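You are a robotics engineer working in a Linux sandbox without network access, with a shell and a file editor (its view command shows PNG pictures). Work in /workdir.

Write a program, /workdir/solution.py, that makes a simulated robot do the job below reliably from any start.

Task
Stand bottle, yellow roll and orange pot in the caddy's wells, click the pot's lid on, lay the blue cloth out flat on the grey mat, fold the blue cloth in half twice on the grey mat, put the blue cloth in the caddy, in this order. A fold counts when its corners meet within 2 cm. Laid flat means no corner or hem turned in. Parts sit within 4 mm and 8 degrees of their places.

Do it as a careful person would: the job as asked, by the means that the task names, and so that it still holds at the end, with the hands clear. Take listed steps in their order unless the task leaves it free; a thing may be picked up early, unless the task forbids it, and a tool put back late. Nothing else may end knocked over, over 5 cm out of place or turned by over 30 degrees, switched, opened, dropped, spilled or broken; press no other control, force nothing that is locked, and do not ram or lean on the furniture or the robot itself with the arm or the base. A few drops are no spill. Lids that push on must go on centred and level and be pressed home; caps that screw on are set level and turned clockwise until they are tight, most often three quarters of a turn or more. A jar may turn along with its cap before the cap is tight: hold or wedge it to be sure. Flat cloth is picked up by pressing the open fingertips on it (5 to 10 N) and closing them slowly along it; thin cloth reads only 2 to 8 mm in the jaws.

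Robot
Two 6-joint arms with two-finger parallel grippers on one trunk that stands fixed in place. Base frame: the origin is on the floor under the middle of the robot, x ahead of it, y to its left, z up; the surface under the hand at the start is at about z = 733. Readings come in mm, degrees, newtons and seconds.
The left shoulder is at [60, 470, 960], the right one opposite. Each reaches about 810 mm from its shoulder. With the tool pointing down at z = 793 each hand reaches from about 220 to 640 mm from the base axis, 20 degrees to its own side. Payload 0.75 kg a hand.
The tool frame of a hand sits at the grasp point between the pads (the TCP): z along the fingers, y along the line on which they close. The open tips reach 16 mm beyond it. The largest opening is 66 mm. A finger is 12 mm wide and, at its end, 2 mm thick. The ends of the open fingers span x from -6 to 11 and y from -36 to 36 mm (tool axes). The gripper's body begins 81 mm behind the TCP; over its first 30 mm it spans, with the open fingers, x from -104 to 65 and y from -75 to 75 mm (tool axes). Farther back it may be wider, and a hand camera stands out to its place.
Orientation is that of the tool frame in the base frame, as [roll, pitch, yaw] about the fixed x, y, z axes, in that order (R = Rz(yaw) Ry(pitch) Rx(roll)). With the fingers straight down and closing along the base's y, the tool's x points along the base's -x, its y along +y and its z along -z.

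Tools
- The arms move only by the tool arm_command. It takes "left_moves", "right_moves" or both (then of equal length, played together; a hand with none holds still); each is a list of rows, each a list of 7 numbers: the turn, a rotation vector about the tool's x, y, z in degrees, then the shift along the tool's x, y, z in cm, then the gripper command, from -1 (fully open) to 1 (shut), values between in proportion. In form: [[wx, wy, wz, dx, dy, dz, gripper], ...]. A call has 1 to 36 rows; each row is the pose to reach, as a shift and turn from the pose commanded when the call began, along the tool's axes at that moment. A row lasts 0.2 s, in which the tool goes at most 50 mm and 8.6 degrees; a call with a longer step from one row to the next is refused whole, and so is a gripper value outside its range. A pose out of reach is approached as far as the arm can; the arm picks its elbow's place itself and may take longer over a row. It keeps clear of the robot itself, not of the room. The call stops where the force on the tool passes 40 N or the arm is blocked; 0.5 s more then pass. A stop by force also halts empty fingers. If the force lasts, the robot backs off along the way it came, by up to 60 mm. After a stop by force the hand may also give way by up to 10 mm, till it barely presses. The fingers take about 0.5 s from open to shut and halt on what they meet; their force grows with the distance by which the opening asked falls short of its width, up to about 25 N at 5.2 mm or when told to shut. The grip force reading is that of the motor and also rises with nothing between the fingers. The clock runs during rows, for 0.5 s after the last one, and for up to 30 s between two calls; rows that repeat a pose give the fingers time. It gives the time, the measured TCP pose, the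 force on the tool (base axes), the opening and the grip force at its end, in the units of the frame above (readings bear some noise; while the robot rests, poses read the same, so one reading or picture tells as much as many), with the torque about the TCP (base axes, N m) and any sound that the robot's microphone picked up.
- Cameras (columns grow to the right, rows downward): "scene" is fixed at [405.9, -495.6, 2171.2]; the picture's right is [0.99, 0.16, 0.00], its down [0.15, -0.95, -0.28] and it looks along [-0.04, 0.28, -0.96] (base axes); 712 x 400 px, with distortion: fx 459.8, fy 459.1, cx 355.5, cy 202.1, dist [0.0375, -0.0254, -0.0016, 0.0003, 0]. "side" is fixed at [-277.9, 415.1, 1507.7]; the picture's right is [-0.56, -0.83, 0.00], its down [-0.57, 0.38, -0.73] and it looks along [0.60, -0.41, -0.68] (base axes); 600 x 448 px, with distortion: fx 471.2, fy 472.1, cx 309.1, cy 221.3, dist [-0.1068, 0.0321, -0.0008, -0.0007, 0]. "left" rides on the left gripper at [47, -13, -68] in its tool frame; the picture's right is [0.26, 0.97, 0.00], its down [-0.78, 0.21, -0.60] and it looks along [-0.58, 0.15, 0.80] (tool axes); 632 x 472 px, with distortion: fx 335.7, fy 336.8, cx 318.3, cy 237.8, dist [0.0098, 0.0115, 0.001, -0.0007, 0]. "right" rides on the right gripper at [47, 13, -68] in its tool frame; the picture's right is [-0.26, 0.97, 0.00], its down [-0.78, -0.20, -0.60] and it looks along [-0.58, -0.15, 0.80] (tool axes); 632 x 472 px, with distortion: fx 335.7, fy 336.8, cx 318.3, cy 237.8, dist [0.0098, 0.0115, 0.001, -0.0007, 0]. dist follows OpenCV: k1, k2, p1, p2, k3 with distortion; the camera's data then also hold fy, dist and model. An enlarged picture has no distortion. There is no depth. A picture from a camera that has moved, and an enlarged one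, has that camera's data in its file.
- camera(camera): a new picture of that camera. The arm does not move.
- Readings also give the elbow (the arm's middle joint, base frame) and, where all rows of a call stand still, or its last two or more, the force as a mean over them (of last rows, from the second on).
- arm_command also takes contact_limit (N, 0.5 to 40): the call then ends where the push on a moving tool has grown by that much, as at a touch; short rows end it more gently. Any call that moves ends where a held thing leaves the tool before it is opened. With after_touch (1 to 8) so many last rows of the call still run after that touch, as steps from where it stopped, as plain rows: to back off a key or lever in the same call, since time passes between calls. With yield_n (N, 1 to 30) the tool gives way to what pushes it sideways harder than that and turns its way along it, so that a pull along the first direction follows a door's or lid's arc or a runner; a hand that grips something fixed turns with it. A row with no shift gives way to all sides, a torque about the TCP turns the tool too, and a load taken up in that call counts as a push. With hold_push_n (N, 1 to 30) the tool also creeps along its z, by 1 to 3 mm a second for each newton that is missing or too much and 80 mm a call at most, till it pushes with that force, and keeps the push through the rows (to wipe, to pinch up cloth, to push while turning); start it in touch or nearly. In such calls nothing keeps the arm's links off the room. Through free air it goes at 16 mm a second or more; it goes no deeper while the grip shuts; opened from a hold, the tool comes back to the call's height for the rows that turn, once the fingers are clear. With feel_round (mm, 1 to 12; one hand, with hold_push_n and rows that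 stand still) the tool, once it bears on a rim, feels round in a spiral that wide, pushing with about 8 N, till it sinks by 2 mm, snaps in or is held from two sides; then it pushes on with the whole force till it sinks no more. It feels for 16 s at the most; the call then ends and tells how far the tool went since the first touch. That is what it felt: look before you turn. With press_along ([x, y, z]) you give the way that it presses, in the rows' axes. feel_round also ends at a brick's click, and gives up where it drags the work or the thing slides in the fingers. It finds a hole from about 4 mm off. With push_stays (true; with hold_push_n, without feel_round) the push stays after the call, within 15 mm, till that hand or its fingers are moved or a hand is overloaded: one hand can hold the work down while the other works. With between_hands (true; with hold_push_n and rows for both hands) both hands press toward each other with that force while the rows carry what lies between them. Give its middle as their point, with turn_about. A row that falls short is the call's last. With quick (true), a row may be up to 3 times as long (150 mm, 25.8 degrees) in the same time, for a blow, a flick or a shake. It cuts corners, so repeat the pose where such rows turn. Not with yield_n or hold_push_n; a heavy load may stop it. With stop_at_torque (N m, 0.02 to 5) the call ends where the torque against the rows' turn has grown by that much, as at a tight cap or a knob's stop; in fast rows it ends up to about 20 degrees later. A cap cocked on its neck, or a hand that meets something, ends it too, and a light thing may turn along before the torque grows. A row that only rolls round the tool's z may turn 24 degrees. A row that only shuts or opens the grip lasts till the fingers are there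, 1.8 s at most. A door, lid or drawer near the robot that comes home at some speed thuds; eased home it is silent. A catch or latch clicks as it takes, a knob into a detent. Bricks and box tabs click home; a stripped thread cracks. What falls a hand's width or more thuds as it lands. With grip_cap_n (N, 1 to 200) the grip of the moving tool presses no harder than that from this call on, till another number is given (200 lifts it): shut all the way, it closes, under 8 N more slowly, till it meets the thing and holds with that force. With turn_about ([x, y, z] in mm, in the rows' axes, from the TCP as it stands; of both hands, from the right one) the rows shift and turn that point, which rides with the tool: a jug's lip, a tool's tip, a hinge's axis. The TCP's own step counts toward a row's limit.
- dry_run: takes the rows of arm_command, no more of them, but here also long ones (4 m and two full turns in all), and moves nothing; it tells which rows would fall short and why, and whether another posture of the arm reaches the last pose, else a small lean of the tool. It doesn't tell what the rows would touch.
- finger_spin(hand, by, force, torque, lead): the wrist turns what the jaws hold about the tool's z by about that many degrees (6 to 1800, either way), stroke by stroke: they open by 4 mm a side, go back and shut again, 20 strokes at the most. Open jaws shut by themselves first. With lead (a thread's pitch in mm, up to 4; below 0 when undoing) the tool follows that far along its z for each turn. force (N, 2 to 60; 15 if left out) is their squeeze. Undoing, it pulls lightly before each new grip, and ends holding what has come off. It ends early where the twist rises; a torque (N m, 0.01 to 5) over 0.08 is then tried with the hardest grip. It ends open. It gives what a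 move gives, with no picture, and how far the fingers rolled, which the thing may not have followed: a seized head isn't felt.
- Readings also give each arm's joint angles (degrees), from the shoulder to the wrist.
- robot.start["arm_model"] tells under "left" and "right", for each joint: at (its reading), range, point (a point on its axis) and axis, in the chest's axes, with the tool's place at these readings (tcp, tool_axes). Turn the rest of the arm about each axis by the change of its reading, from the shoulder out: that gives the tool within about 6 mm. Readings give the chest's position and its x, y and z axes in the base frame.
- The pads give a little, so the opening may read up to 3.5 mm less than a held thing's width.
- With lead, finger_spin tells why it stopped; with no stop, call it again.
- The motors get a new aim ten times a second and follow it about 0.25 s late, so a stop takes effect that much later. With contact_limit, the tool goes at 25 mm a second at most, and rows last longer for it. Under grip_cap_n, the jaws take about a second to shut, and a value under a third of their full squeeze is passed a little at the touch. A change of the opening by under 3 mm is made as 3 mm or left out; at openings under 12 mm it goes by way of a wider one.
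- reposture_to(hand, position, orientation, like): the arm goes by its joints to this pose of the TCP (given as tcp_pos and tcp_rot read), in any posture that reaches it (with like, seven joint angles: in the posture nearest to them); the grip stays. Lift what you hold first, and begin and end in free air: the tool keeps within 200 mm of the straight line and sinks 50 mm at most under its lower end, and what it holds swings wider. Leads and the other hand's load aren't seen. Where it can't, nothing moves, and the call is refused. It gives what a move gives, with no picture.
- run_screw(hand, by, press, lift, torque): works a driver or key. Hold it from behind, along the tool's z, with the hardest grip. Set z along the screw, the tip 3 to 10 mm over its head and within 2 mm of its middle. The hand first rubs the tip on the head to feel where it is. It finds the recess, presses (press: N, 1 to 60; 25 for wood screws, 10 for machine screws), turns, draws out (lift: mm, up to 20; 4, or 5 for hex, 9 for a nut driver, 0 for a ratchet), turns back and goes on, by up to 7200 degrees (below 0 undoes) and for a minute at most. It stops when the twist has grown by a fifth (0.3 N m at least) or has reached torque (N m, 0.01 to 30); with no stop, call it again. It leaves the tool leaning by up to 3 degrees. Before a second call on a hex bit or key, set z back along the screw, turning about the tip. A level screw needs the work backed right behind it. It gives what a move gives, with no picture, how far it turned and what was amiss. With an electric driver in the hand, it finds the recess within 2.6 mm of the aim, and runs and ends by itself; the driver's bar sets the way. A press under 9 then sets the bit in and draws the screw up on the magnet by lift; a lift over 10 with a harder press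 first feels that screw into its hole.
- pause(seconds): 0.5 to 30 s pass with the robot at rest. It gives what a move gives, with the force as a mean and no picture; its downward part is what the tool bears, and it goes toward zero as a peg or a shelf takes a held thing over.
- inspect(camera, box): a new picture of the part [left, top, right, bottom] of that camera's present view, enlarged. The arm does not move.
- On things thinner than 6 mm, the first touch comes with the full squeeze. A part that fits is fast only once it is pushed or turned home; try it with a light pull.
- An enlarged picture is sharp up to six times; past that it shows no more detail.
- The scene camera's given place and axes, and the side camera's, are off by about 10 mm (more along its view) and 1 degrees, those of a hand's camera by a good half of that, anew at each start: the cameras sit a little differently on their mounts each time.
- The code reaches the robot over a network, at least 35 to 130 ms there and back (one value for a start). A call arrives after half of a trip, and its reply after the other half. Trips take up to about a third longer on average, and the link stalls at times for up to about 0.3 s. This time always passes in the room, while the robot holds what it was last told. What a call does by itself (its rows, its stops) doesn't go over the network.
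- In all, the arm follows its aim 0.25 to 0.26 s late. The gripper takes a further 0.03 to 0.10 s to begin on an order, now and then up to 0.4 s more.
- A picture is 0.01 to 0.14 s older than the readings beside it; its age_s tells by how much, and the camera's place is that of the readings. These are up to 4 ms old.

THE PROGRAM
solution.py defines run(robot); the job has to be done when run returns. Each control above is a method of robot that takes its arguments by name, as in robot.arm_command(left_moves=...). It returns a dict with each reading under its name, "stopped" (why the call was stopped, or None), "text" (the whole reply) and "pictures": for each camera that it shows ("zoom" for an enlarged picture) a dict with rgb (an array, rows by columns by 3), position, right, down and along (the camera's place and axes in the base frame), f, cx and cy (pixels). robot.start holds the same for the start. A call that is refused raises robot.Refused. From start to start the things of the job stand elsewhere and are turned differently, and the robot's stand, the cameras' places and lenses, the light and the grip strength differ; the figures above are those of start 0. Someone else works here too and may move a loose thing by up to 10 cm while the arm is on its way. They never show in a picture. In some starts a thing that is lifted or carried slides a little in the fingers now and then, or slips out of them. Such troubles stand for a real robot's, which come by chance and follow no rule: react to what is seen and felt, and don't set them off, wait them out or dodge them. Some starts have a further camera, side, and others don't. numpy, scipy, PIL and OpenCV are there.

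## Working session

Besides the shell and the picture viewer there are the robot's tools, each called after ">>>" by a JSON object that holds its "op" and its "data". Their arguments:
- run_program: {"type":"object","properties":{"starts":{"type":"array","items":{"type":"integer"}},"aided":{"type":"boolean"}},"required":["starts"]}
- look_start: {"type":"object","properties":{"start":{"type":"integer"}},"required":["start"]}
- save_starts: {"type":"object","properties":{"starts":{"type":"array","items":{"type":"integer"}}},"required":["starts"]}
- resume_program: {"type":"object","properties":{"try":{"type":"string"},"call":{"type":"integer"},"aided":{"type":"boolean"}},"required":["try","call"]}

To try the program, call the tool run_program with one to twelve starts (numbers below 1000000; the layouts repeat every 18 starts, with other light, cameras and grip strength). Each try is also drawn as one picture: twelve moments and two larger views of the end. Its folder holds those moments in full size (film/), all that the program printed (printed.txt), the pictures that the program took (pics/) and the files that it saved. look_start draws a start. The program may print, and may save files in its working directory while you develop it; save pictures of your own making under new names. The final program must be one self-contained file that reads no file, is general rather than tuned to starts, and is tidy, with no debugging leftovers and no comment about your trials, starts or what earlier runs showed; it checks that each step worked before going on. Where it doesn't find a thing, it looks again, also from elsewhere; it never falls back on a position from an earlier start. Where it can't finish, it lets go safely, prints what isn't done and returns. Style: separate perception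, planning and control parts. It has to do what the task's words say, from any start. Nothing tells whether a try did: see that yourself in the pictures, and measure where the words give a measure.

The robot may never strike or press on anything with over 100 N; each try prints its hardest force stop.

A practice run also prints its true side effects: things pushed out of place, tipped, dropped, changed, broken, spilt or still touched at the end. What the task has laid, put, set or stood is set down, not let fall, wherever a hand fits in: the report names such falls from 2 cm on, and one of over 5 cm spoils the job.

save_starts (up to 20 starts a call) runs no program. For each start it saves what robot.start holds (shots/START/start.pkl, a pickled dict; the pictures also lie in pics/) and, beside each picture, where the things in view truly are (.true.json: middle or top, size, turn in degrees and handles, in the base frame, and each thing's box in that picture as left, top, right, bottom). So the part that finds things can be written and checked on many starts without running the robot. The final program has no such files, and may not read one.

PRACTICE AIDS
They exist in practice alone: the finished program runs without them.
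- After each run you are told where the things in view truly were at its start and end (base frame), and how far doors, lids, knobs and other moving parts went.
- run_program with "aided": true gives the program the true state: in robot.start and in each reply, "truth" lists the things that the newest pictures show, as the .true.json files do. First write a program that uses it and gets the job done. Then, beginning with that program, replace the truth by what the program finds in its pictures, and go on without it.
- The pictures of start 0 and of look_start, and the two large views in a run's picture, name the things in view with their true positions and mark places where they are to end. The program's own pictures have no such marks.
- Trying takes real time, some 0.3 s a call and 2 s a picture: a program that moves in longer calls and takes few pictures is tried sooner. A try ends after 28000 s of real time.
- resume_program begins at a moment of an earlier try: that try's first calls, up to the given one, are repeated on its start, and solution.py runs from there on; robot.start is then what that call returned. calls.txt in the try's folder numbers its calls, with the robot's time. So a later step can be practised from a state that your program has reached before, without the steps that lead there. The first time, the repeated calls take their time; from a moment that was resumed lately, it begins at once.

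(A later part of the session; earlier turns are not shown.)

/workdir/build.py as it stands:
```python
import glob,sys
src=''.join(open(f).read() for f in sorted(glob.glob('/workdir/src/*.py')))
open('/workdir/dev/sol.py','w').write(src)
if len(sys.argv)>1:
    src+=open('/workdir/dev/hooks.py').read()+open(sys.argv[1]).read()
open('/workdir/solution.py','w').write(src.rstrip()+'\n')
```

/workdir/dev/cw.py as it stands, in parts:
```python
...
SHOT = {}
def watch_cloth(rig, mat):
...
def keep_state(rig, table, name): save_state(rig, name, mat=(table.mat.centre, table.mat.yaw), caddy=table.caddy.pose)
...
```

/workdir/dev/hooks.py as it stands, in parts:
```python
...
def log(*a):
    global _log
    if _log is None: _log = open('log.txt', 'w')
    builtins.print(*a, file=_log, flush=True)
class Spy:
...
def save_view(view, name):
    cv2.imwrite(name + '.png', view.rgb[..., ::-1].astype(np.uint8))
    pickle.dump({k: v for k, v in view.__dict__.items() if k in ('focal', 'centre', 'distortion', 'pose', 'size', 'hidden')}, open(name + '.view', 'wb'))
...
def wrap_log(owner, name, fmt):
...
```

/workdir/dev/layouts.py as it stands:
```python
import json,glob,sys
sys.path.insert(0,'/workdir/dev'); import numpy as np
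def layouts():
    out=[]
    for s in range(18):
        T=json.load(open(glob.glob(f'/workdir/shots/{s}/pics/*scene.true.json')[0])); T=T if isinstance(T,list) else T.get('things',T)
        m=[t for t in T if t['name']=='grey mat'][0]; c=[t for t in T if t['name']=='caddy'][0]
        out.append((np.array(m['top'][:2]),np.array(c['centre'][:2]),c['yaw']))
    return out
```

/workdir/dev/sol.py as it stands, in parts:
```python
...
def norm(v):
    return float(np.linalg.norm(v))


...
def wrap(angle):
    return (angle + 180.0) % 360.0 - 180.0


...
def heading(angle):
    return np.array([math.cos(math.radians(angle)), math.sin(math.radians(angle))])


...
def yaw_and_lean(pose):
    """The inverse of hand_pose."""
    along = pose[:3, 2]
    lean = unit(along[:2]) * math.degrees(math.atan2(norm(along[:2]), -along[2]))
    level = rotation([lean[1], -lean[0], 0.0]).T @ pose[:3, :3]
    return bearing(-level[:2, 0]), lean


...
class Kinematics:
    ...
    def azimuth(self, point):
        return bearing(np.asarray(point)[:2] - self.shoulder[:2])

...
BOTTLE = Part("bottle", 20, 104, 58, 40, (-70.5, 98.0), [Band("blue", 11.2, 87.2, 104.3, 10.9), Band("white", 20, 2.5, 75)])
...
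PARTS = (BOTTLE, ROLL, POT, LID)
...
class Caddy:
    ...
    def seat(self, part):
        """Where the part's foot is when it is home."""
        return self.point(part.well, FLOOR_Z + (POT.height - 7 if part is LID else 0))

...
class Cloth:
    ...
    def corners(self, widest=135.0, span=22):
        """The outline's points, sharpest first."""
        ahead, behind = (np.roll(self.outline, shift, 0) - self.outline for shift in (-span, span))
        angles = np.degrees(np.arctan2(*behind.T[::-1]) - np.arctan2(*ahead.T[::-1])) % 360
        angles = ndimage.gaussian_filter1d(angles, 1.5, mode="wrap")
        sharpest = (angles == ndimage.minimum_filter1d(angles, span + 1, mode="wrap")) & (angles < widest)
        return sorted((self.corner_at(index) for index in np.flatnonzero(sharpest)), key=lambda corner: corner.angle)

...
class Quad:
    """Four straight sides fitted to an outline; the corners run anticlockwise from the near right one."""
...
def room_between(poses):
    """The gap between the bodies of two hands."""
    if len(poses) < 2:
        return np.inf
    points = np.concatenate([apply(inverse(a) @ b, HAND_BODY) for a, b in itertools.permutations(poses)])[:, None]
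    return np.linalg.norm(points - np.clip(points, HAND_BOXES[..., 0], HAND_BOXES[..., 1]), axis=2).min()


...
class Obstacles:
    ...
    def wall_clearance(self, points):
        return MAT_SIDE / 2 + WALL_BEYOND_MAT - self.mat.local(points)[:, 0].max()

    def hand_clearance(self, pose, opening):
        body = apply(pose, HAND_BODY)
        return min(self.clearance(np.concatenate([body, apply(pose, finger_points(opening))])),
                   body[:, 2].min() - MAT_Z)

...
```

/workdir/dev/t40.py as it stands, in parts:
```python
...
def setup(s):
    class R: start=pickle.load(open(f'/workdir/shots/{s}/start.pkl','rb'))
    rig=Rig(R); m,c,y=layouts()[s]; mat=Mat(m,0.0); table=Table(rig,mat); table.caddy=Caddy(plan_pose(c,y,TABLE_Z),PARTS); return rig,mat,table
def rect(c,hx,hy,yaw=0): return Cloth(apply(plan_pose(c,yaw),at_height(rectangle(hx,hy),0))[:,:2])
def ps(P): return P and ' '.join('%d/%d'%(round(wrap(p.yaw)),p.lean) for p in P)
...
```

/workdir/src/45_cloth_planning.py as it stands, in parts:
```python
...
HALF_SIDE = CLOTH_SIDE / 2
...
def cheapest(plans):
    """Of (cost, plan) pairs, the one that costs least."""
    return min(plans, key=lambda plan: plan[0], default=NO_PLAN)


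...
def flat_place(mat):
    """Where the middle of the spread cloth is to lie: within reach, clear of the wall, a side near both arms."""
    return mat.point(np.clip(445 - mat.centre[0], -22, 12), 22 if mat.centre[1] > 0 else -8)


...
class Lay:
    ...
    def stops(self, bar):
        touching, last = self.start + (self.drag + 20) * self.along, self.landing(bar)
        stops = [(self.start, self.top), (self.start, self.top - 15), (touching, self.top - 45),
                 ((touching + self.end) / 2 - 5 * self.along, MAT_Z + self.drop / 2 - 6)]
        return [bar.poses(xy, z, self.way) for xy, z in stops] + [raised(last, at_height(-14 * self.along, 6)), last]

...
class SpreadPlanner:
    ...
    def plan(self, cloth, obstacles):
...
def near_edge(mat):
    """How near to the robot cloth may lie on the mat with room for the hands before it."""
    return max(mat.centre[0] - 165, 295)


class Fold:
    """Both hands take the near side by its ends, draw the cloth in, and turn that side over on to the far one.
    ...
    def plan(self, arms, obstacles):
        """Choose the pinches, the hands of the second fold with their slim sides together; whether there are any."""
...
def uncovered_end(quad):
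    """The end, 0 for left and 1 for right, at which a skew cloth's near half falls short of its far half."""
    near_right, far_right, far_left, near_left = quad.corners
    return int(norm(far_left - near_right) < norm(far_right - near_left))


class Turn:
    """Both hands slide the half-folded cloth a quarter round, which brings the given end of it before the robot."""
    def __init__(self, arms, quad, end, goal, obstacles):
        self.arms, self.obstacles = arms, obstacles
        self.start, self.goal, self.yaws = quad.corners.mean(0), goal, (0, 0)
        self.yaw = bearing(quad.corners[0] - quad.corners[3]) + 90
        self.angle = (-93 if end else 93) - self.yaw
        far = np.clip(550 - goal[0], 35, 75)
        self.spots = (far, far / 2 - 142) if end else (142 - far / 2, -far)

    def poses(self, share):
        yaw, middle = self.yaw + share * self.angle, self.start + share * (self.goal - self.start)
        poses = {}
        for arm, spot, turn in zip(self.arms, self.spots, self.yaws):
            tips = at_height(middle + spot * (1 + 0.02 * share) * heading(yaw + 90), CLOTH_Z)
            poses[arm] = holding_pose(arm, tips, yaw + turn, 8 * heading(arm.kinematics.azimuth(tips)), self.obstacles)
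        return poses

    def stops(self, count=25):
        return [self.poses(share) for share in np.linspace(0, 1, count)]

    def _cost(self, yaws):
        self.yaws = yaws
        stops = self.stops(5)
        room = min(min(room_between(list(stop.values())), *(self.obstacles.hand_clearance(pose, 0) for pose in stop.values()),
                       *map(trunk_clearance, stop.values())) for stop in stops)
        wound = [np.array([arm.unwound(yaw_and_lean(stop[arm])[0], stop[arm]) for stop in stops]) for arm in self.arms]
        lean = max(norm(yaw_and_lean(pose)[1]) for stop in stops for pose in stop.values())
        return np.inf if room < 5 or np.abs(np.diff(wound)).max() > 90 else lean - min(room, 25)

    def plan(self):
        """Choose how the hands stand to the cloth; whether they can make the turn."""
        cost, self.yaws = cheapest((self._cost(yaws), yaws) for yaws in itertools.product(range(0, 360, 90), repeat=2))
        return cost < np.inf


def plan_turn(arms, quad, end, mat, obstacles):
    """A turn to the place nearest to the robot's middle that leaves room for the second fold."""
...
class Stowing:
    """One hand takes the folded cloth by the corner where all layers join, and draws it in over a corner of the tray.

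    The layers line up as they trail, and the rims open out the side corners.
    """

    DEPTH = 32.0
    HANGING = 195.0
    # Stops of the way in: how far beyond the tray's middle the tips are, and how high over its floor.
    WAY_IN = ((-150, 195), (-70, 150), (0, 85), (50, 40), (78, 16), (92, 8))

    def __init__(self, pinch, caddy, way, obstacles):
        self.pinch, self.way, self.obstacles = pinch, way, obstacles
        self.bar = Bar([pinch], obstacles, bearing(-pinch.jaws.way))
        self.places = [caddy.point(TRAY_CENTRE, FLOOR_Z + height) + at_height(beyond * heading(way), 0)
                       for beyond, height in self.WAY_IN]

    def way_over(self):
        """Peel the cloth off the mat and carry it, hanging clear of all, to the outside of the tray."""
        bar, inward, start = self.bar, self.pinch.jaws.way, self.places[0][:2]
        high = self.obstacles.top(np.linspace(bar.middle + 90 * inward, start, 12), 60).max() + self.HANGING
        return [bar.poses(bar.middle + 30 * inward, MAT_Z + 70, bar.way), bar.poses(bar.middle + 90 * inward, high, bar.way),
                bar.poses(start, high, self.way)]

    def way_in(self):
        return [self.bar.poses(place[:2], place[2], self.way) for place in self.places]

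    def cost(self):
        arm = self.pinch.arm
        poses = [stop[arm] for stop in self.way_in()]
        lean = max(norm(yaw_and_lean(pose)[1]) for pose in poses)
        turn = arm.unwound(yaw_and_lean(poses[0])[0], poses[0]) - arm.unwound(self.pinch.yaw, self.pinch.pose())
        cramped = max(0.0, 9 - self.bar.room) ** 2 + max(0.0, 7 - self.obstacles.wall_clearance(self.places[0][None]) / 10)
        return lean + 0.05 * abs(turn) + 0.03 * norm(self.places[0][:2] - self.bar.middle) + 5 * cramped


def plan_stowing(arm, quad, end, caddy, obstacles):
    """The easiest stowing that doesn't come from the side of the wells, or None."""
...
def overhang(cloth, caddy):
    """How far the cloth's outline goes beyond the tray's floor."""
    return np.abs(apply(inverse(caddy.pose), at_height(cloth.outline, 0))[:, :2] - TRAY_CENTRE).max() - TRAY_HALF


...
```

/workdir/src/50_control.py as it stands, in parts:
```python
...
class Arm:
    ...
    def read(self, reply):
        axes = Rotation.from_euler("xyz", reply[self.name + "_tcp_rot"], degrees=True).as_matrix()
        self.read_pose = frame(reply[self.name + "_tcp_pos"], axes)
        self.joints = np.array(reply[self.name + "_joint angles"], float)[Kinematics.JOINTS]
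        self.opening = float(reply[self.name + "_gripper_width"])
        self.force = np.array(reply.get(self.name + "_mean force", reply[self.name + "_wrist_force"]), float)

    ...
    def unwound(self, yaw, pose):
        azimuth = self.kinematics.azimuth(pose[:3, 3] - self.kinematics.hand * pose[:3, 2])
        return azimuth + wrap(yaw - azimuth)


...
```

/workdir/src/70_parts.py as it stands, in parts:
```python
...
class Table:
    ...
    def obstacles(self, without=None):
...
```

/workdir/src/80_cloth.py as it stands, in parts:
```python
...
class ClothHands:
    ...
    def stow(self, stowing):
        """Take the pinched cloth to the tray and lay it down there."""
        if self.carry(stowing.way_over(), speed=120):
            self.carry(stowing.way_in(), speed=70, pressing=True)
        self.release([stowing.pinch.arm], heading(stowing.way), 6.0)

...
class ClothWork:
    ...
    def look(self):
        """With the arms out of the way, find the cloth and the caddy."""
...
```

```bash
cd /workdir; cat > dev/t41.py <<'E'
from t40 import *
for s in map(int,sys.argv[1:]):
    rig,mat,table=setup(s); ob=table.obstacles(); c=flat_place(mat); t=time.time(); out=[s]
    cl=rect(c,146.5,146.5); f=Fold(Quad(cl),1,0,mat)
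    for end in (0,1):
        tn=plan_turn(rig.arms,Quad(rect(f.target.mean(0)+(-72,0),72,146.5)),end,mat,ob); out+=['| t',tn and int(tn.goal[1])]
        if not tn: continue
        g=Fold(Quad(rect(tn.goal,146.5,73)),2,end,mat); g.plan(rig.arms,ob); out+=[ps(g.pinches)]
        l=plan_stowing(rig.right,Quad(rect(g.target.mean(0)-72*g.across,74,74)),end,table.caddy,ob)
        out+=['st',l and (ps([l.pinch]),round(wrap(l.way)),l.places[0][:2].round().astype(int).tolist(),'lean',[round(norm(yaw_and_lean(p[rig.right])[1])) for p in l.way_over()[1:]+l.way_in()[::5]],'room',round(l.bar.room))]
    print(*out,'%.0fs'%(time.time()-t),flush=True)
E
cd dev; (python3 t41.py 0 1 2 3 4 5 6 7 8 > /tmp/o1 2>&1 & python3 t41.py 9 10 11 12 13 14 15 16 17 > /tmp/o2 2>&1; wait); cat /tmp/o1 /tmp/o2 | sed "s/, /,/g; s/'//g"
```

```text
0 | t 0 90/-16 -90/-16 st (135/0,96,[434,-532],lean,[18,0,0,4],room,-1) | t 0 90/-16 -90/-16 st (45/8,96,[434,-532],lean,[14,8,8,4],room,-1) 3s
1 | t 0 90/-16 -90/-16 st (135/0,-175,[640,-345],lean,[12,20,20,4],room,-1) | t 0 90/-16 -90/-16 st (45/8,-175,[640,-345],lean,[8,22,22,4],room,-1) 3s
2 | t 0 90/-16 -90/-16 st (135/0,-132,[611,-172],lean,[12,20,18,4],room,-1) | t 0 90/-16 -90/-16 st (45/8,-132,[611,-172],lean,[8,21,19,4],room,-1) 2s
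3 | t 0 90/-16 -90/-16 st (-45/0,-88,[431,-167],lean,[12,0,0,4],room,-1) | t 0 90/-16 -90/-16 st (45/8,2,[286,-322],lean,[8,8,8,4],room,-1) 2s
4 | t 0 90/-16 -90/-16 st (-45/0,169,[621,-431],lean,[10,34,34,4],room,-1) | t 0 90/-16 -90/-16 st (45/8,169,[621,-431],lean,[8,37,37,0],room,-2) 6s
5 | t 0 90/-16 -90/-16 st (-45/0,-107,[470,-166],lean,[12,0,0,4],room,-1) | t 0 90/-16 -90/-16 st (45/8,-17,[283,-265],lean,[8,8,8,4],room,-1) 7s
6 | t 0 90/-16 -90/-16 st (135/0,52,[400,-455],lean,[20,0,0,18],room,0) | t 0 90/-16 -90/-16 st (45/8,52,[400,-455],lean,[16,8,8,18],room,0) 3s
7 | t 0 90/-16 -90/-16 st (135/0,-118,[554,-236],lean,[12,0,0,4],room,-1) | t 0 90/-16 -90/-16 st (45/8,-118,[554,-236],lean,[8,6,7,4],room,-1) 3s
8 | t 0 90/-16 -90/-16 st (135/0,82,[515,-511],lean,[20,0,0,15],room,2) | t 0 90/-16 -90/-16 st (45/8,82,[515,-511],lean,[16,8,8,10],room,1) 3s
9 | t 0 75/-28 -60/-8 st (135/0,129,[476,-456],lean,[18,0,0,4],room,-1) | t 0 75/-28 -60/-8 st (45/8,129,[476,-456],lean,[14,8,8,4],room,-1) 7s
10 | t 0 90/-16 -90/-16 st (-45/0,-138,[562,-222],lean,[10,22,22,4],room,-1) | t 0 90/-16 -90/-16 st (45/8,-48,[350,-211],lean,[8,52,52,4],room,-1) 2s
11 | t 0 90/-16 -90/-16 st (-45/0,-24,[286,-252],lean,[12,0,0,4],room,-1) | t 0 90/-16 -90/-16 st (45/8,66,[362,-450],lean,[8,8,8,4],room,-1) 2s
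12 | t 0 90/-16 -90/-16 st (-45/0,-30,[257,-294],lean,[10,0,0,4],room,-1) | t 0 90/-16 -90/-16 st (45/8,60,[312,-499],lean,[8,8,8,4],room,-1) 2s
13 | t 0 90/-16 -90/-16 st (-45/0,-134,[471,-207],lean,[12,0,0,4],room,-1) | t 0 90/-16 -90/-16 st (-135/-8,-134,[471,-207],lean,[30,8,8,4],room,-1) 5s
14 | t 0 90/-16 -90/-16 st (135/0,-113,[593,-239],lean,[12,8,6,4],room,-1) | t 0 90/-16 -90/-16 st (45/8,-113,[593,-239],lean,[8,10,9,4],room,-1) 6s
15 | t 0 90/-16 -90/-16 st (135/0,-138,[600,-217],lean,[12,12,10,4],room,-1) | t 0 90/-16 -90/-16 st (45/8,-138,[600,-217],lean,[8,14,12,4],room,-1) 3s
16 | t None | t None 13s
17 | t 0 90/-16 -90/-16 st (-45/0,-47,[329,-188],lean,[12,0,0,4],room,-1) | t 0 90/-16 -90/-16 st (45/8,43,[321,-400],lean,[8,8,8,4],room,-1) 2s
```

```bash
cd /workdir; python3 - <<'E'
p='src/45_cloth_planning.py'; s=open(p).read()
s=s.replace("(50, 40), (78, 16), (92, 8))","(48, 40), (74, 16), (87, 8))")
s=s.replace("cramped = max(0.0, 9 - self.bar.room) ** 2 + max(0.0, 7 - self.obstacles.wall_clearance(self.places[0][None]) / 10)","cramped = max(0.0, 2 - self.bar.room) + max(0.0, 7 - self.obstacles.wall_clearance(self.places[0][None]) / 10)")
open(p,'w').write(s)
p='src/80_cloth.py'; s=open(p).read()
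s=s.replace("heading(stowing.way), 6.0)","heading(stowing.way), 4.0)")
open(p,'w').write(s)
E
python3 build.py; cd dev; cat > t42.py <<'E'
from t40 import *
rig,mat,table=setup(16); ob=table.obstacles(); c=flat_place(mat); print(c,table.caddy.seat(BOTTLE),table.caddy.seat(PARTS[1]))
f=Fold(Quad(rect(c,146.5,146.5)),1,0,mat); q=Quad(rect(f.target.mean(0)+(-72,0),72,146.5)); print(q.corners.tolist())
for y in (0,15,30,45,60):
    goal=np.array([near_edge(mat)+HALF_SIDE+5,y]); g=Fold(Quad(rect(goal-(0,12),146.5,73)),2,0,mat); g.plan(rig.arms,ob); o=[y,ps(g.pinches)]
    for end in (0,1):
        t=Turn(rig.arms,q,end,goal,ob); o+=[t.plan() and (t.yaws,round(t._cost(t.yaws)))]
    print(o)
E
python3 t42.py & python3 t41.py 1 4 10 13 6 8 | sed "s/, /,/g; s/'//g"; wait
```

```text
[503. -29.] [ 544. -269.  734.] [ 660. -360.  734.]
[[372.5000020894045, -175.5], [516.5000020981466, -175.5], [516.4999979105955, 117.5], [372.49999789311124, 117.5]]
[0, '90/-16 -90/-16', False, False]
[15, '90/-16 -90/-16', False, False]
[30, '90/-16 -90/-16', False, False]
[45, '90/-16 -90/-16', False, False]
[60, '90/-16 -90/-16', False, False]
1 | t 0 90/-16 -90/-16 st (135/0,95,[504,-508],lean,[18,0,0,4],room,2) | t 0 90/-16 -90/-16 st (45/8,95,[504,-508],lean,[14,8,8,4],room,2) 3s
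4 | t 0 90/-16 -90/-16 st (-45/0,-101,[503,-255],lean,[10,0,0,4],room,2) | t 0 90/-16 -90/-16 st (45/8,-101,[503,-255],lean,[8,8,8,4],room,-5) 2s
10 | t 0 90/-16 -90/-16 st (135/0,-138,[562,-222],lean,[10,4,4,4],room,2) | t 0 90/-16 -90/-16 st (45/8,-138,[562,-222],lean,[8,11,11,4],room,2) 2s
13 | t 0 90/-16 -90/-16 st (135/0,-134,[471,-207],lean,[12,0,0,4],room,2) | t 0 90/-16 -90/-16 st (45/8,-134,[471,-207],lean,[8,8,8,4],room,2) 2s
6 | t 0 90/-16 -90/-16 st (135/0,52,[400,-455],lean,[20,0,0,4],room,2) | t 0 90/-16 -90/-16 st (45/8,52,[400,-455],lean,[16,8,8,4],room,2) 2s
8 | t 0 90/-16 -90/-16 st (135/0,82,[515,-511],lean,[20,0,0,14],room,4) | t 0 90/-16 -90/-16 st (45/8,82,[515,-511],lean,[16,8,8,10],room,4) 2s
```

```bash
cd /workdir/dev; cat > t42.py <<'E'
from t40 import *
rig,mat,table=setup(16); ob=table.obstacles(); c=flat_place(mat)
f=Fold(Quad(rect(c,146.5,146.5)),1,0,mat); q=Quad(rect(f.target.mean(0)+(-72,0),72,146.5))
goal=np.array([near_edge(mat)+HALF_SIDE+5,15])
for end in (0,1):
    t=Turn(rig.arms,q,end,goal,ob); print(t.spots); R=[]
    for yaws in itertools.product(range(0,360,90),repeat=2):
        t.yaws=yaws; S=t.stops(5)
        rb=[round(room_between(list(s.values()))) for s in S]; hc=[[round(ob.hand_clearance(s[a],0)) for s in S] for a in rig.arms]; ln=[[round(norm(yaw_and_lean(s[a])[1])) for s in S] for a in rig.arms]
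        wound=[np.array([a.unwound(yaw_and_lean(s[a])[0],s[a]) for s in S]) for a in rig.arms]
        R.append((-min(min(rb),np.min(hc)),yaws,rb,hc,ln,round(np.abs(np.diff(wound)).max())))
    for r in sorted(R)[:5]: print(end,*r[1:])
E
python3 t42.py
```

```text
(np.float64(122.75), np.float64(-38.5))
0 (0, 0) [30, 30, 26, 6, 0] [[63, 66, 70, 72, 75], [63, 62, 57, 40, 22]] [[8, 8, 8, 8, 8], [8, 8, 12, 22, 34]] 23
0 (0, 90) [0, 0, 0, 0, 0] [[63, 66, 70, 72, 75], [63, 66, 68, 58, 30]] [[8, 8, 8, 8, 8], [8, 8, 10, 22, 32]] 23
0 (0, 270) [33, 33, 29, 10, 0] [[63, 66, 70, 72, 75], [74, 70, 67, 47, 21]] [[8, 8, 8, 8, 8], [8, 8, 10, 22, 34]] 23
0 (180, 0) [30, 30, 26, 6, 0] [[73, 71, 68, 64, 63], [63, 62, 57, 40, 22]] [[8, 8, 8, 8, 8], [8, 8, 12, 22, 34]] 23
0 (180, 90) [0, 0, 0, 0, 0] [[73, 71, 68, 64, 63], [63, 66, 68, 58, 30]] [[8, 8, 8, 8, 8], [8, 8, 10, 22, 32]] 23
(np.float64(38.5), np.float64(-122.75))
1 (90, 0) [33, 33, 29, 12, 2] [[74, 71, 64, 50, 34], [54, 41, 70, 72, 75]] [[8, 8, 14, 20, 26], [8, 8, 8, 8, 8]] 23
1 (90, 180) [33, 33, 29, 12, 2] [[74, 71, 64, 50, 34], [64, 71, 68, 64, 63]] [[8, 8, 14, 20, 26], [8, 8, 8, 8, 8]] 23
1 (0, 0) [30, 30, 26, 8, 0] [[64, 62, 54, 43, 36], [54, 41, 70, 72, 75]] [[8, 8, 14, 20, 26], [8, 8, 8, 8, 8]] 23
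1 (0, 90) [0, 0, 0, 0, 0] [[64, 62, 54, 43, 36], [61, 62, 63, 63, 65]] [[8, 8, 14, 20, 26], [8, 8, 8, 8, 8]] 23
1 (0, 180) [30, 30, 26, 8, 0] [[64, 62, 54, 43, 36], [64, 71, 68, 64, 63]] [[8, 8, 14, 20, 26], [8, 8, 8, 8, 8]] 23
```

```bash
cd /workdir; python3 - <<'E'
p='src/45_cloth_planning.py'; s=open(p).read()
s=s.replace("self.start, self.goal, self.yaws = quad.corners.mean(0), goal, (0, 0)","self.start, self.goal, self.yaws, self.lean = quad.corners.mean(0), goal, (0, 0), 0")
s=s.replace("yaw + turn, 8 * heading(arm.kinematics.azimuth(tips)), self.obstacles)","yaw + turn, self.lean * heading(arm.kinematics.azimuth(tips)), self.obstacles)")
s=s.replace('''    def _cost(self, yaws):
        self.yaws = yaws
''','''    def _cost(self, stance):
        self.yaws, self.lean = stance
''').replace("else lean - min(room, 25)","else lean + 0.3 * self.lean - min(room, 25)")
s=s.replace('''        cost, self.yaws = cheapest((self._cost(yaws), yaws) for yaws in itertools.product(range(0, 360, 90), repeat=2))
''','''        stances = itertools.product(itertools.product(range(0, 360, 90), repeat=2), (8, 18))
        cost, (self.yaws, self.lean) = cheapest((self._cost(stance), stance) for stance in stances)
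''')
open(p,'w').write(s)
E
python3 build.py; cd dev; sed -i "s/tn and int(tn.goal\[1\])\]/tn and (int(tn.goal[1]),tn.yaws,tn.lean)]/" t41.py; python3 t41.py 16 2 | sed "s/, /,/g; s/'//g"
cd ..; cat > dev/full.py <<'E'
exec(open('/workdir/dev/cw.py').read())
_run=run; _cal=calibrate
def run(robot):
    robot=Spy(robot); g=globals(); t0=time.time()
    def cal(rig):
        mat=_cal(rig); watch_cloth(rig,mat); SHOT['rig']=rig; return mat
    g['calibrate']=cal
    wrap_log(Stower,'stow',lambda r,s,p:(robot.n,p.name,round(time.time()-t0)))
    sp=ClothWork.spread; k=itertools.count()
    def spread(w):
        n=next(k); SHOT['folding']=0; keep_state(w.rig,w.table,'heap%d'%n); q=sp(w); keep_state(w.rig,w.table,'flat%d'%n); SHOT['folding']=1; log('end',uncovered_end(q)); return q
    ClothWork.spread=spread
    st=ClothWork.stow
    def stow(w,q,e):
        keep_state(w.rig,w.table,'folded%d'%robot.n); r=st(w,q,e); log('STOW',r,'overhang %.0f'%overhang(w.look(),w.table.caddy)); return r
    ClothWork.stow=stow
    old=Fold.aim_again
    def aim(s,cloth):
        was=s.target.copy(); old(s,cloth); log('     aim',(s.target-was).round().tolist()); os.remove('a_%s.png'%SHOT['name'])
    Fold.aim_again=aim
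    wrap_log(None,'find_corner',lambda r,v,*a:save_view(v,'c_%03d'%robot.n))
    wrap_log(ClothWork,'_follow',lambda r,w,f,bar:(robot.n,r.tolist(),f.lifts))
    wrap_log(None,'is_folded',lambda r,*a:None if r else ('REJECTED',))
    pc=pack_caddy
    def pack(*a):
        try: pc(*a)
        except Exception:
            import traceback; log(traceback.format_exc()); raise
    g['pack_caddy']=pack
    _run(robot); log('END',robot.n,round(time.time()-t0))
E
python3 build.py dev/full.py
```

```text
16 | t (0,(0,270),18) 90/-16 -90/-16 st (-45/0,7,[369,-436],lean,[20,0,0,4],room,3) | t (0,(90,0),18) 90/-16 -90/-16 st (45/16,97,[536,-566],lean,[24,16,16,8],room,3) 4s
2 | t (0,(0,270),18) 90/-16 -90/-16 st (135/0,-132,[611,-172],lean,[12,20,18,8],room,3) | t (0,(90,180),18) 90/-16 -90/-16 st (45/8,-132,[611,-172],lean,[8,21,19,8],room,3) 2s
```

```bash
cd /workdir; sed -i 's/else lean + 0.3 \* self.lean - min(room, 25)/else lean + self.lean - min(room, 20)/' src/45_cloth_planning.py; python3 build.py dev/full.py; (cd dev; python3 t41.py 16 2 | sed "s/, /,/g; s/'//g")
```

```text
16 | t (0,(0,270),18) 90/-16 -90/-16 st (-45/0,7,[369,-436],lean,[20,0,0,4],room,3) | t (0,(90,0),18) 90/-16 -90/-16 st (45/16,97,[536,-566],lean,[24,16,16,8],room,3) 4s
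2 | t (0,(0,270),8) 90/-16 -90/-16 st (135/0,-132,[611,-172],lean,[12,20,18,8],room,3) | t (0,(90,180),8) 90/-16 -90/-16 st (45/8,-132,[611,-172],lean,[8,21,19,8],room,3) 2s
```

>>> {"op": "run_program", "data": {"starts": [18,19,22,23,27,31,34,24], "aided": true}}

```text
start 18: the program ran to its end; ended at 3291 s after 2024 calls; force stops 0; side effects: none; picture: runs/071_start18/film.png
truly, at the start (base frame, mm): caddy middle [440.0, -356.0, 745.0], turned -39.0 degrees; small cleaner bottle middle [367.0, 453.0, 782.0], turned 39.0 degrees; bag roll middle [440.0, 281.0, 772.0], turned -80.0 degrees; shard pot middle [304.0, 262.0, 760.0], turned 79.0 degrees; shard pot lid middle [317.0, 370.0, 743.0], turned 5.0 degrees; blue cloth middle [590.0, 281.0, 747.0], its own corners [[586.0, 360.0, 731.0], [590.0, 276.0, 731.0], [605.0, 131.0, 734.0], [511.0, 255.0, 731.0]], 25% lying open; grey mat top [425.0, 29.0, 733.0], turned -90.0 degrees; caddy top [418.0, -384.0, 734.0], turned -39.0 degrees
truly, at the end (base frame, mm): caddy middle [443.0, -357.0, 745.0], turned -37.0 degrees; small cleaner bottle middle [446.0, -236.0, 786.0], turned 154.0 degrees; bag roll middle [563.0, -326.0, 776.0], turned 20.0 degrees; shard pot middle [507.0, -283.0, 764.0], turned -138.0 degrees; shard pot lid middle [507.0, -283.0, 801.0], turned -152.0 degrees; blue cloth middle [433.0, 57.0, 735.0], its own corners [[572.0, -91.0, 745.0], [582.0, 190.0, 734.0], [291.0, 213.0, 734.0], [294.0, -75.0, 734.0]], 96% lying open; grey mat top [425.0, 29.0, 733.0], turned -90.0 degrees; caddy top [422.0, -385.0, 734.0], turned -37.0 degrees; blue tablet carton middle [218.0, -555.0, 738.0], turned 3.0 degrees
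truly, parts that move: white order box left lid wing turns from 90 (shut) to 0 (open) degrees: 0 at the start, 0 to 0 on the way, 0 at the end; white order box left back ear turns from 90 (shut) to 0 (open) degrees: 0 at the start, 0 to 0 on the way, 0 at the end; white order box left side turns from 90 (shut) to 0 (open) degrees: 0 at the start, 0 to 0 on the way, 0 at the end; white order box lid turns from 90 (shut) to 0 (open) degrees: -0 at the start, -0 to -0 on the way, -0 at the end; white order box back wall turns from 90 (shut) to 0 (open) degrees: -0 at the start, -0 to -0 on the way, -0 at the end; white order box lid flap turns from 90 (shut) to 0 (open) degrees: 0 at the start, 0 to 0 on the way, 0 at the end

start 19: the program ran to its end; ended at 1527 s after 923 calls; force stops 0; side effects: none; picture: runs/071_start19/film.png
truly, at the start (base frame, mm): caddy middle [464.0, -336.0, 745.0], turned 50.0 degrees; small cleaner bottle middle [307.0, 428.0, 782.0], turned 63.0 degrees; bag roll middle [372.0, 295.0, 772.0], turned 105.0 degrees; shard pot middle [396.0, 380.0, 760.0], turned -47.0 degrees; shard pot lid middle [486.0, 284.0, 743.0], turned 111.0 degrees; blue cloth middle [630.0, 314.0, 751.0], its own corners [[656.0, 418.0, 731.0], [650.0, 329.0, 731.0], [580.0, 196.0, 734.0], [553.0, 328.0, 731.0]], 26% lying open; grey mat top [475.0, 29.0, 733.0], turned -90.0 degrees; caddy top [491.0, -358.0, 734.0], turned 50.0 degrees
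truly, at the end (base frame, mm): caddy middle [465.0, -335.0, 745.0], turned 49.0 degrees; small cleaner bottle middle [344.0, -326.0, 786.0], turned 80.0 degrees; bag roll middle [440.0, -213.0, 776.0], turned -21.0 degrees; shard pot middle [393.0, -267.0, 764.0], turned -150.0 degrees; shard pot lid middle [393.0, -267.0, 801.0], turned 37.0 degrees; blue cloth middle [473.0, 56.0, 736.0], its own corners [[641.0, -66.0, 744.0], [371.0, -89.0, 734.0], [305.0, 183.0, 735.0], [596.0, 195.0, 734.0]], 93% lying open; grey mat top [475.0, 29.0, 733.0], turned -90.0 degrees; caddy top [491.0, -358.0, 734.0], turned 49.0 degrees
truly, parts that move: white order box left back ear turns from 90 (shut) to 0 (open) degrees: 0 at the start, 0 to 0 on the way, 0 at the end; white order box left lid wing turns from 90 (shut) to 0 (open) degrees: 0 at the start, 0 to 0 on the way, 0 at the end; white order box left side turns from 90 (shut) to 0 (open) degrees: 0 at the start, 0 to 0 on the way, 0 at the end; white order box left front ear turns from 90 (shut) to 0 (open) degrees: -0 at the start, -0 to -0 on the way, -0 at the end; white order box lid turns from 90 (shut) to 0 (open) degrees: -0 at the start, -0 to -0 on the way, -0 at the end

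start 22: the program ran to its end; ended at 1538 s after 1015 calls; force stops 0; side effects: none; picture: runs/071_start22/film.png
truly, at the start (base frame, mm): caddy middle [445.0, -421.0, 745.0], turned 124.0 degrees; small cleaner bottle middle [378.0, 152.0, 782.0], turned -74.0 degrees; bag roll middle [413.0, 332.0, 772.0], turned -99.0 degrees; shard pot middle [305.0, 357.0, 760.0], turned 19.0 degrees; shard pot lid middle [272.0, 181.0, 743.0], turned -93.0 degrees; blue cloth middle [563.0, 232.0, 749.0], its own corners [[578.0, 329.0, 731.0], [577.0, 238.0, 731.0], [502.0, 91.0, 734.0], [646.0, 225.0, 732.0]], 27% lying open; grey mat top [425.0, -71.0, 733.0], turned -90.0 degrees; caddy top [474.0, -402.0, 734.0], turned 124.0 degrees
truly, at the end (base frame, mm): caddy middle [445.0, -422.0, 745.0], turned 124.0 degrees; small cleaner bottle middle [405.0, -536.0, 786.0], turned 1.0 degrees; bag roll middle [320.0, -414.0, 776.0], turned -116.0 degrees; shard pot middle [360.0, -472.0, 764.0], turned -16.0 degrees; shard pot lid middle [360.0, -472.0, 801.0], turned -74.0 degrees; blue cloth middle [469.0, -103.0, 736.0], its own corners [[341.0, -263.0, 738.0], [361.0, -14.0, 734.0], [558.0, 53.0, 756.0], [534.0, -234.0, 736.0]], 82% lying open; grey mat top [425.0, -71.0, 733.0], turned -90.0 degrees; caddy top [474.0, -402.0, 734.0], turned 124.0 degrees

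start 23: the program ran to its end; ended at 1487 s after 940 calls; force stops 0; side effects: none; picture: runs/071_start23/film.png
truly, at the start (base frame, mm): caddy middle [443.0, -340.0, 745.0], turned -152.0 degrees; small cleaner bottle middle [368.0, 323.0, 782.0], turned 13.0 degrees; bag roll middle [274.0, 260.0, 772.0], turned -113.0 degrees; shard pot middle [481.0, 295.0, 760.0], turned 32.0 degrees; shard pot lid middle [417.0, 432.0, 743.0], turned 141.0 degrees; blue cloth middle [602.0, 363.0, 748.0], its own corners [[628.0, 449.0, 731.0], [596.0, 362.0, 731.0], [563.0, 220.0, 731.0], [532.0, 391.0, 733.0]], 24% lying open; grey mat top [475.0, 29.0, 733.0], turned -90.0 degrees; caddy top [426.0, -309.0, 734.0], turned -152.0 degrees
truly, at the end (base frame, mm): caddy middle [443.0, -340.0, 745.0], turned -152.0 degrees; small cleaner bottle middle [551.0, -394.0, 786.0], turned 138.0 degrees; bag roll middle [423.0, -463.0, 776.0], turned -65.0 degrees; shard pot middle [484.0, -429.0, 764.0], turned 51.0 degrees; shard pot lid middle [484.0, -429.0, 801.0], turned -125.0 degrees; blue cloth middle [454.0, 46.0, 735.0], its own corners [[310.0, -106.0, 734.0], [599.0, -92.0, 744.0], [596.0, 191.0, 743.0], [311.0, 185.0, 734.0]], 97% lying open; grey mat top [475.0, 29.0, 733.0], turned -90.0 degrees; caddy top [427.0, -309.0, 734.0], turned -152.0 degrees; blue tablet carton middle [268.0, -555.0, 738.0], turned 3.0 degrees
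truly, parts that move: white order box left lid wing turns from 90 (shut) to 0 (open) degrees: 0 at the start, 0 to 0 on the way, 0 at the end; white order box left back ear turns from 90 (shut) to 0 (open) degrees: 0 at the start, 0 to 0 on the way, 0 at the end; white order box lid flap turns from 90 (shut) to 0 (open) degrees: 0 at the start, 0 to 0 on the way, 0 at the end; white order box lid turns from 90 (shut) to 0 (open) degrees: -0 at the start, -0 to -0 on the way, -0 at the end; white order box left side turns from 90 (shut) to 0 (open) degrees: 0 at the start, 0 to 0 on the way, 0 at the end; white order box left front ear turns from 90 (shut) to 0 (open) degrees: -0 at the start, -0 to -0 on the way, -0 at the end; white order box back wall turns from 90 (shut) to 0 (open) degrees: -0 at the start, -0 to -0 on the way, -0 at the end

start 27: the program ran to its end; ended at 3073 s after 1812 calls; force stops 1, the hardest at 40 N; side effects: none; picture: runs/071_start27/film.png
truly, at the start (base frame, mm): caddy middle [385.0, -305.0, 745.0], turned -6.0 degrees; small cleaner bottle middle [314.0, 318.0, 782.0], turned -67.0 degrees; bag roll middle [297.0, 413.0, 772.0], turned 147.0 degrees; shard pot middle [380.0, 427.0, 760.0], turned 14.0 degrees; shard pot lid middle [409.0, 301.0, 743.0], turned 12.0 degrees; blue cloth middle [613.0, 333.0, 749.0], its own corners [[615.0, 435.0, 731.0], [637.0, 342.0, 731.0], [573.0, 189.0, 734.0], [699.0, 319.0, 760.0]], 29% lying open; grey mat top [475.0, 29.0, 733.0], turned -90.0 degrees; caddy top [382.0, -340.0, 734.0], turned -6.0 degrees
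truly, at the end (base frame, mm): caddy middle [386.0, -300.0, 745.0], turned -7.0 degrees; small cleaner bottle middle [327.0, -194.0, 786.0], turned -117.0 degrees; bag roll middle [474.0, -213.0, 776.0], turned -69.0 degrees; shard pot middle [404.0, -203.0, 764.0], turned 178.0 degrees; shard pot lid middle [404.0, -203.0, 801.0], turned -116.0 degrees; blue cloth middle [452.0, 40.0, 735.0], its own corners [[588.0, -121.0, 737.0], [589.0, 160.0, 741.0], [313.0, 194.0, 744.0], [322.0, -72.0, 734.0]], 95% lying open; grey mat top [475.0, 29.0, 733.0], turned -90.0 degrees; caddy top [381.0, -335.0, 734.0], turned -7.0 degrees; blue tablet carton middle [268.0, -555.0, 738.0], turned 3.0 degrees
truly, parts that move: white order box left lid wing turns from 90 (shut) to 0 (open) degrees: 0 at the start, 0 to 0 on the way, 0 at the end; white order box left back ear turns from 90 (shut) to 0 (open) degrees: 0 at the start, 0 to 0 on the way, 0 at the end; white order box lid flap turns from 90 (shut) to 0 (open) degrees: 0 at the start, 0 to 0 on the way, 0 at the end; white order box lid turns from 90 (shut) to 0 (open) degrees: -0 at the start, -0 to -0 on the way, -0 at the end; white order box left side turns from 90 (shut) to 0 (open) degrees: 0 at the start, 0 to 0 on the way, 0 at the end; white order box back wall turns from 90 (shut) to 0 (open) degrees: -0 at the start, -0 to -0 on the way, -0 at the end

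start 31: the program ran to its end; ended at 1374 s after 911 calls; force stops 1, the hardest at 53 N; side effects: none; picture: runs/071_start31/film.png
truly, at the start (base frame, mm): caddy middle [367.0, -350.0, 745.0], turned -179.0 degrees; small cleaner bottle middle [335.0, 206.0, 782.0], turned 89.0 degrees; bag roll middle [407.0, 223.0, 772.0], turned -158.0 degrees; shard pot middle [366.0, 388.0, 760.0], turned 128.0 degrees; shard pot lid middle [480.0, 304.0, 743.0], turned 0.0 degrees; blue cloth middle [635.0, 285.0, 748.0], its own corners [[626.0, 377.0, 731.0], [619.0, 287.0, 731.0], [605.0, 153.0, 736.0], [661.0, 191.0, 746.0]], 19% lying open; grey mat top [475.0, -21.0, 733.0], turned -90.0 degrees; caddy top [367.0, -315.0, 734.0], turned -179.0 degrees
truly, at the end (base frame, mm): caddy middle [369.0, -352.0, 745.0], turned -179.0 degrees; small cleaner bottle middle [441.0, -449.0, 786.0], turned -132.0 degrees; bag roll middle [294.0, -450.0, 776.0], turned -130.0 degrees; shard pot middle [365.0, -450.0, 764.0], turned 145.0 degrees; shard pot lid middle [365.0, -450.0, 801.0], turned 73.0 degrees; blue cloth middle [359.0, -328.0, 740.0], its own corners [[431.0, -261.0, 743.0], [434.0, -267.0, 735.0], [433.0, -274.0, 736.0], [424.0, -248.0, 735.0]], 26% lying open; grey mat top [475.0, -21.0, 733.0], turned -90.0 degrees; caddy top [368.0, -317.0, 734.0], turned -179.0 degrees
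truly, parts that move: white order box left lid wing turns from 90 (shut) to 0 (open) degrees: 0 at the start, 0 to 0 on the way, 0 at the end; white order box left back ear turns from 90 (shut) to 0 (open) degrees: 0 at the start, 0 to 0 on the way, 0 at the end; white order box lid flap turns from 90 (shut) to 0 (open) degrees: 0 at the start, 0 to 0 on the way, 0 at the end; white order box left side turns from 90 (shut) to 0 (open) degrees: 0 at the start, 0 to 0 on the way, 0 at the end; white order box lid turns from 90 (shut) to 0 (open) degrees: -0 at the start, -0 to -0 on the way, -0 at the end; white order box back wall turns from 90 (shut) to 0 (open) degrees: -0 at the start, -0 to -0 on the way, -0 at the end

start 34: the program ran to its end; ended at 1093 s after 786 calls; force stops 0; side effects: sk cloth is still touched; picture: runs/071_start34/film.png
truly, at the start (base frame, mm): caddy middle [539.0, -390.0, 745.0], turned -38.0 degrees; small cleaner bottle middle [439.0, 229.0, 782.0], turned -101.0 degrees; bag roll middle [396.0, 352.0, 772.0], turned 169.0 degrees; shard pot middle [520.0, 227.0, 760.0], turned 165.0 degrees; shard pot lid middle [538.0, 377.0, 743.0], turned -108.0 degrees; blue cloth middle [658.0, 261.0, 746.0], its own corners [[670.0, 343.0, 731.0], [669.0, 266.0, 731.0], [624.0, 120.0, 734.0], [626.0, 245.0, 745.0]], 21% lying open; grey mat top [525.0, -21.0, 733.0], turned -90.0 degrees; caddy top [518.0, -417.0, 734.0], turned -38.0 degrees
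truly, at the end (base frame, mm): caddy middle [538.0, -386.0, 745.0], turned -38.0 degrees; small cleaner bottle middle [542.0, -265.0, 786.0], turned -8.0 degrees; bag roll middle [660.0, -355.0, 776.0], turned -160.0 degrees; shard pot middle [602.0, -313.0, 764.0], turned -71.0 degrees; shard pot lid middle [602.0, -313.0, 801.0], turned 80.0 degrees; blue cloth middle [184.0, 201.0, 795.0], its own corners [[143.0, 216.0, 1007.0], [182.0, 235.0, 739.0], [186.0, 178.0, 599.0], [198.0, 258.0, 732.0]], 12% lying open; grey mat top [525.0, -21.0, 733.0], turned -90.0 degrees; caddy top [517.0, -414.0, 734.0], turned -38.0 degrees
truly, parts that move: white order box left lid wing turns from 90 (shut) to 0 (open) degrees: 0 at the start, 0 to 0 on the way, 0 at the end; white order box left back ear turns from 90 (shut) to 0 (open) degrees: 0 at the start, 0 to 0 on the way, 0 at the end; white order box left side turns from 90 (shut) to 0 (open) degrees: 0 at the start, 0 to 0 on the way, 0 at the end; white order box lid flap turns from 90 (shut) to 0 (open) degrees: 0 at the start, 0 to 0 on the way, 0 at the end; white order box lid turns from 90 (shut) to 0 (open) degrees: -0 at the start, -0 to -0 on the way, -0 at the end

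start 24: the program ran to its end; ended at 1497 s after 912 calls; force stops 45, the hardest at 51 N; side effects: none; picture: runs/071_start24/film.png
truly, at the start (base frame, mm): caddy middle [488.0, -302.0, 745.0], turned 7.0 degrees; small cleaner bottle middle [296.0, 445.0, 782.0], turned 167.0 degrees; bag roll middle [469.0, 248.0, 772.0], turned -91.0 degrees; shard pot middle [319.0, 368.0, 760.0], turned -128.0 degrees; shard pot lid middle [351.0, 276.0, 743.0], turned 54.0 degrees; blue cloth middle [628.0, 352.0, 748.0], its own corners [[654.0, 428.0, 731.0], [614.0, 365.0, 731.0], [560.0, 223.0, 731.0], [575.0, 404.0, 733.0]], 27% lying open; grey mat top [475.0, 29.0, 733.0], turned -90.0 degrees; caddy top [492.0, -337.0, 734.0], turned 7.0 degrees
truly, at the end (base frame, mm): caddy middle [489.0, -301.0, 745.0], turned 7.0 degrees; small cleaner bottle middle [406.0, -212.0, 786.0], turned 134.0 degrees; bag roll middle [554.0, -194.0, 776.0], turned 95.0 degrees; shard pot middle [483.0, -203.0, 764.0], turned 16.0 degrees; shard pot lid middle [483.0, -203.0, 801.0], turned -79.0 degrees; blue cloth middle [380.0, 225.0, 742.0], its own corners [[414.0, 163.0, 747.0], [438.0, 292.0, 731.0], [302.0, 227.0, 740.0], [429.0, 83.0, 734.0]], 37% lying open; grey mat top [475.0, 29.0, 733.0], turned -90.0 degrees; caddy top [493.0, -336.0, 734.0], turned 7.0 degrees; green tablet carton middle [128.0, -555.0, 738.0], turned -2.0 degrees; blue tablet carton middle [268.0, -555.0, 738.0], turned 3.0 degrees
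```

```bash
cd /workdir; for d in $(ls -d runs/* | tail -8); do echo $d; grep -E "\.stow|saved|STOW|END|REJ|Error|Stopped|again" $d/log.txt | sed 's/ *\.stow//; s/saved //; s/ at call//; s/ real /\//' | cut -c1-80 | tr '\n' ';'; echo; done
```

```text
runs/071_start18
200 the bottle would not go in and was set down; looking again; 237 bottle 330; 325 roll 422; 480 pot 633; 568 lid 741;heap0 568/741;flat0 846/1672;folded920 920/1866;STOW False overhang 10;938 The cloth is not neatly folded; spreading it again;heap1 938/1939;flat1 1452/3967;     .is_folded REJECTED;1474 The cloth is not neatly folded; spreading it again;heap2 1474/4042;2023 Stopped: the cloth could not be laid flat. Not in the caddy as asked: cloth;END 2024 6284;
runs/071_start19
 119 bottle 169; 204 roll 275; 285 pot 368; 369 lid 469;heap0 369/469;922 Stopped: the cloth could not be laid flat. Not in the caddy as asked: cloth;END 923 2371;
runs/071_start22
 123 bottle 180; 207 roll 287; 304 pot 393; 395 lid 501;heap0 395/501;1014 Stopped: the cloth could not be laid flat. Not in the caddy as asked: cloth;END 1015 2659;
runs/071_start23
 131 bottle 187; 214 roll 310; 306 pot 414; 401 lid 535;heap0 401/535;939 Stopped: the cloth could not be laid flat. Not in the caddy as asked: cloth;END 940 2498;
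runs/071_start24
 126 bottle 191; 205 roll 303; 294 pot 409; 371 lid 510;heap0 371/510;911 Stopped: the cloth could not be laid flat. Not in the caddy as asked: cloth;END 912 2421;
runs/071_start27
 111 bottle 157; 191 roll 265; 268 pot 358; 346 lid 455;heap0 346/455;flat0 683/1559;folded745 745/1708;STOW False overhang 8;812 The cloth is not neatly folded; spreading it again;heap1 812/1893;flat1 912/2218;     .is_folded REJECTED;936 The cloth is not neatly folded; spreading it again;heap2 936/2264;flat2 1190/2942;     .is_folded REJECTED;1247 The cloth is not neatly folded; spreading it again;heap3 1247/3149;1811 Stopped: the cloth could not be laid flat. Not in the caddy as asked: cloth;END 1812 5529;
runs/071_start31
 124 bottle 181; 214 roll 295; 302 pot 398; 390 lid 504;heap0 390/504;flat0 597/1284;     .is_folded REJECTED;634 The cloth is not neatly folded; spreading it again;heap1 634/1396;flat1 832/1976;folded890 890/2124;STOW True overhang -8; 911 bottle 2197; 911 roll 2197; 911 pot 2197; 911 lid 2197;END 911 2197;
runs/071_start34
183 the bottle would not go in and was set down; looking again; 226 bottle 326; 321 roll 427; 411 pot 547; 507 lid 679;heap0 507/679;flat0 710/1511;     .is_folded REJECTED;768 The cloth is not neatly folded; spreading it again;heap1 768/1651;786 Stopped: the cloth was not found. Not in the caddy as asked: cloth;END 786 1701;
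```

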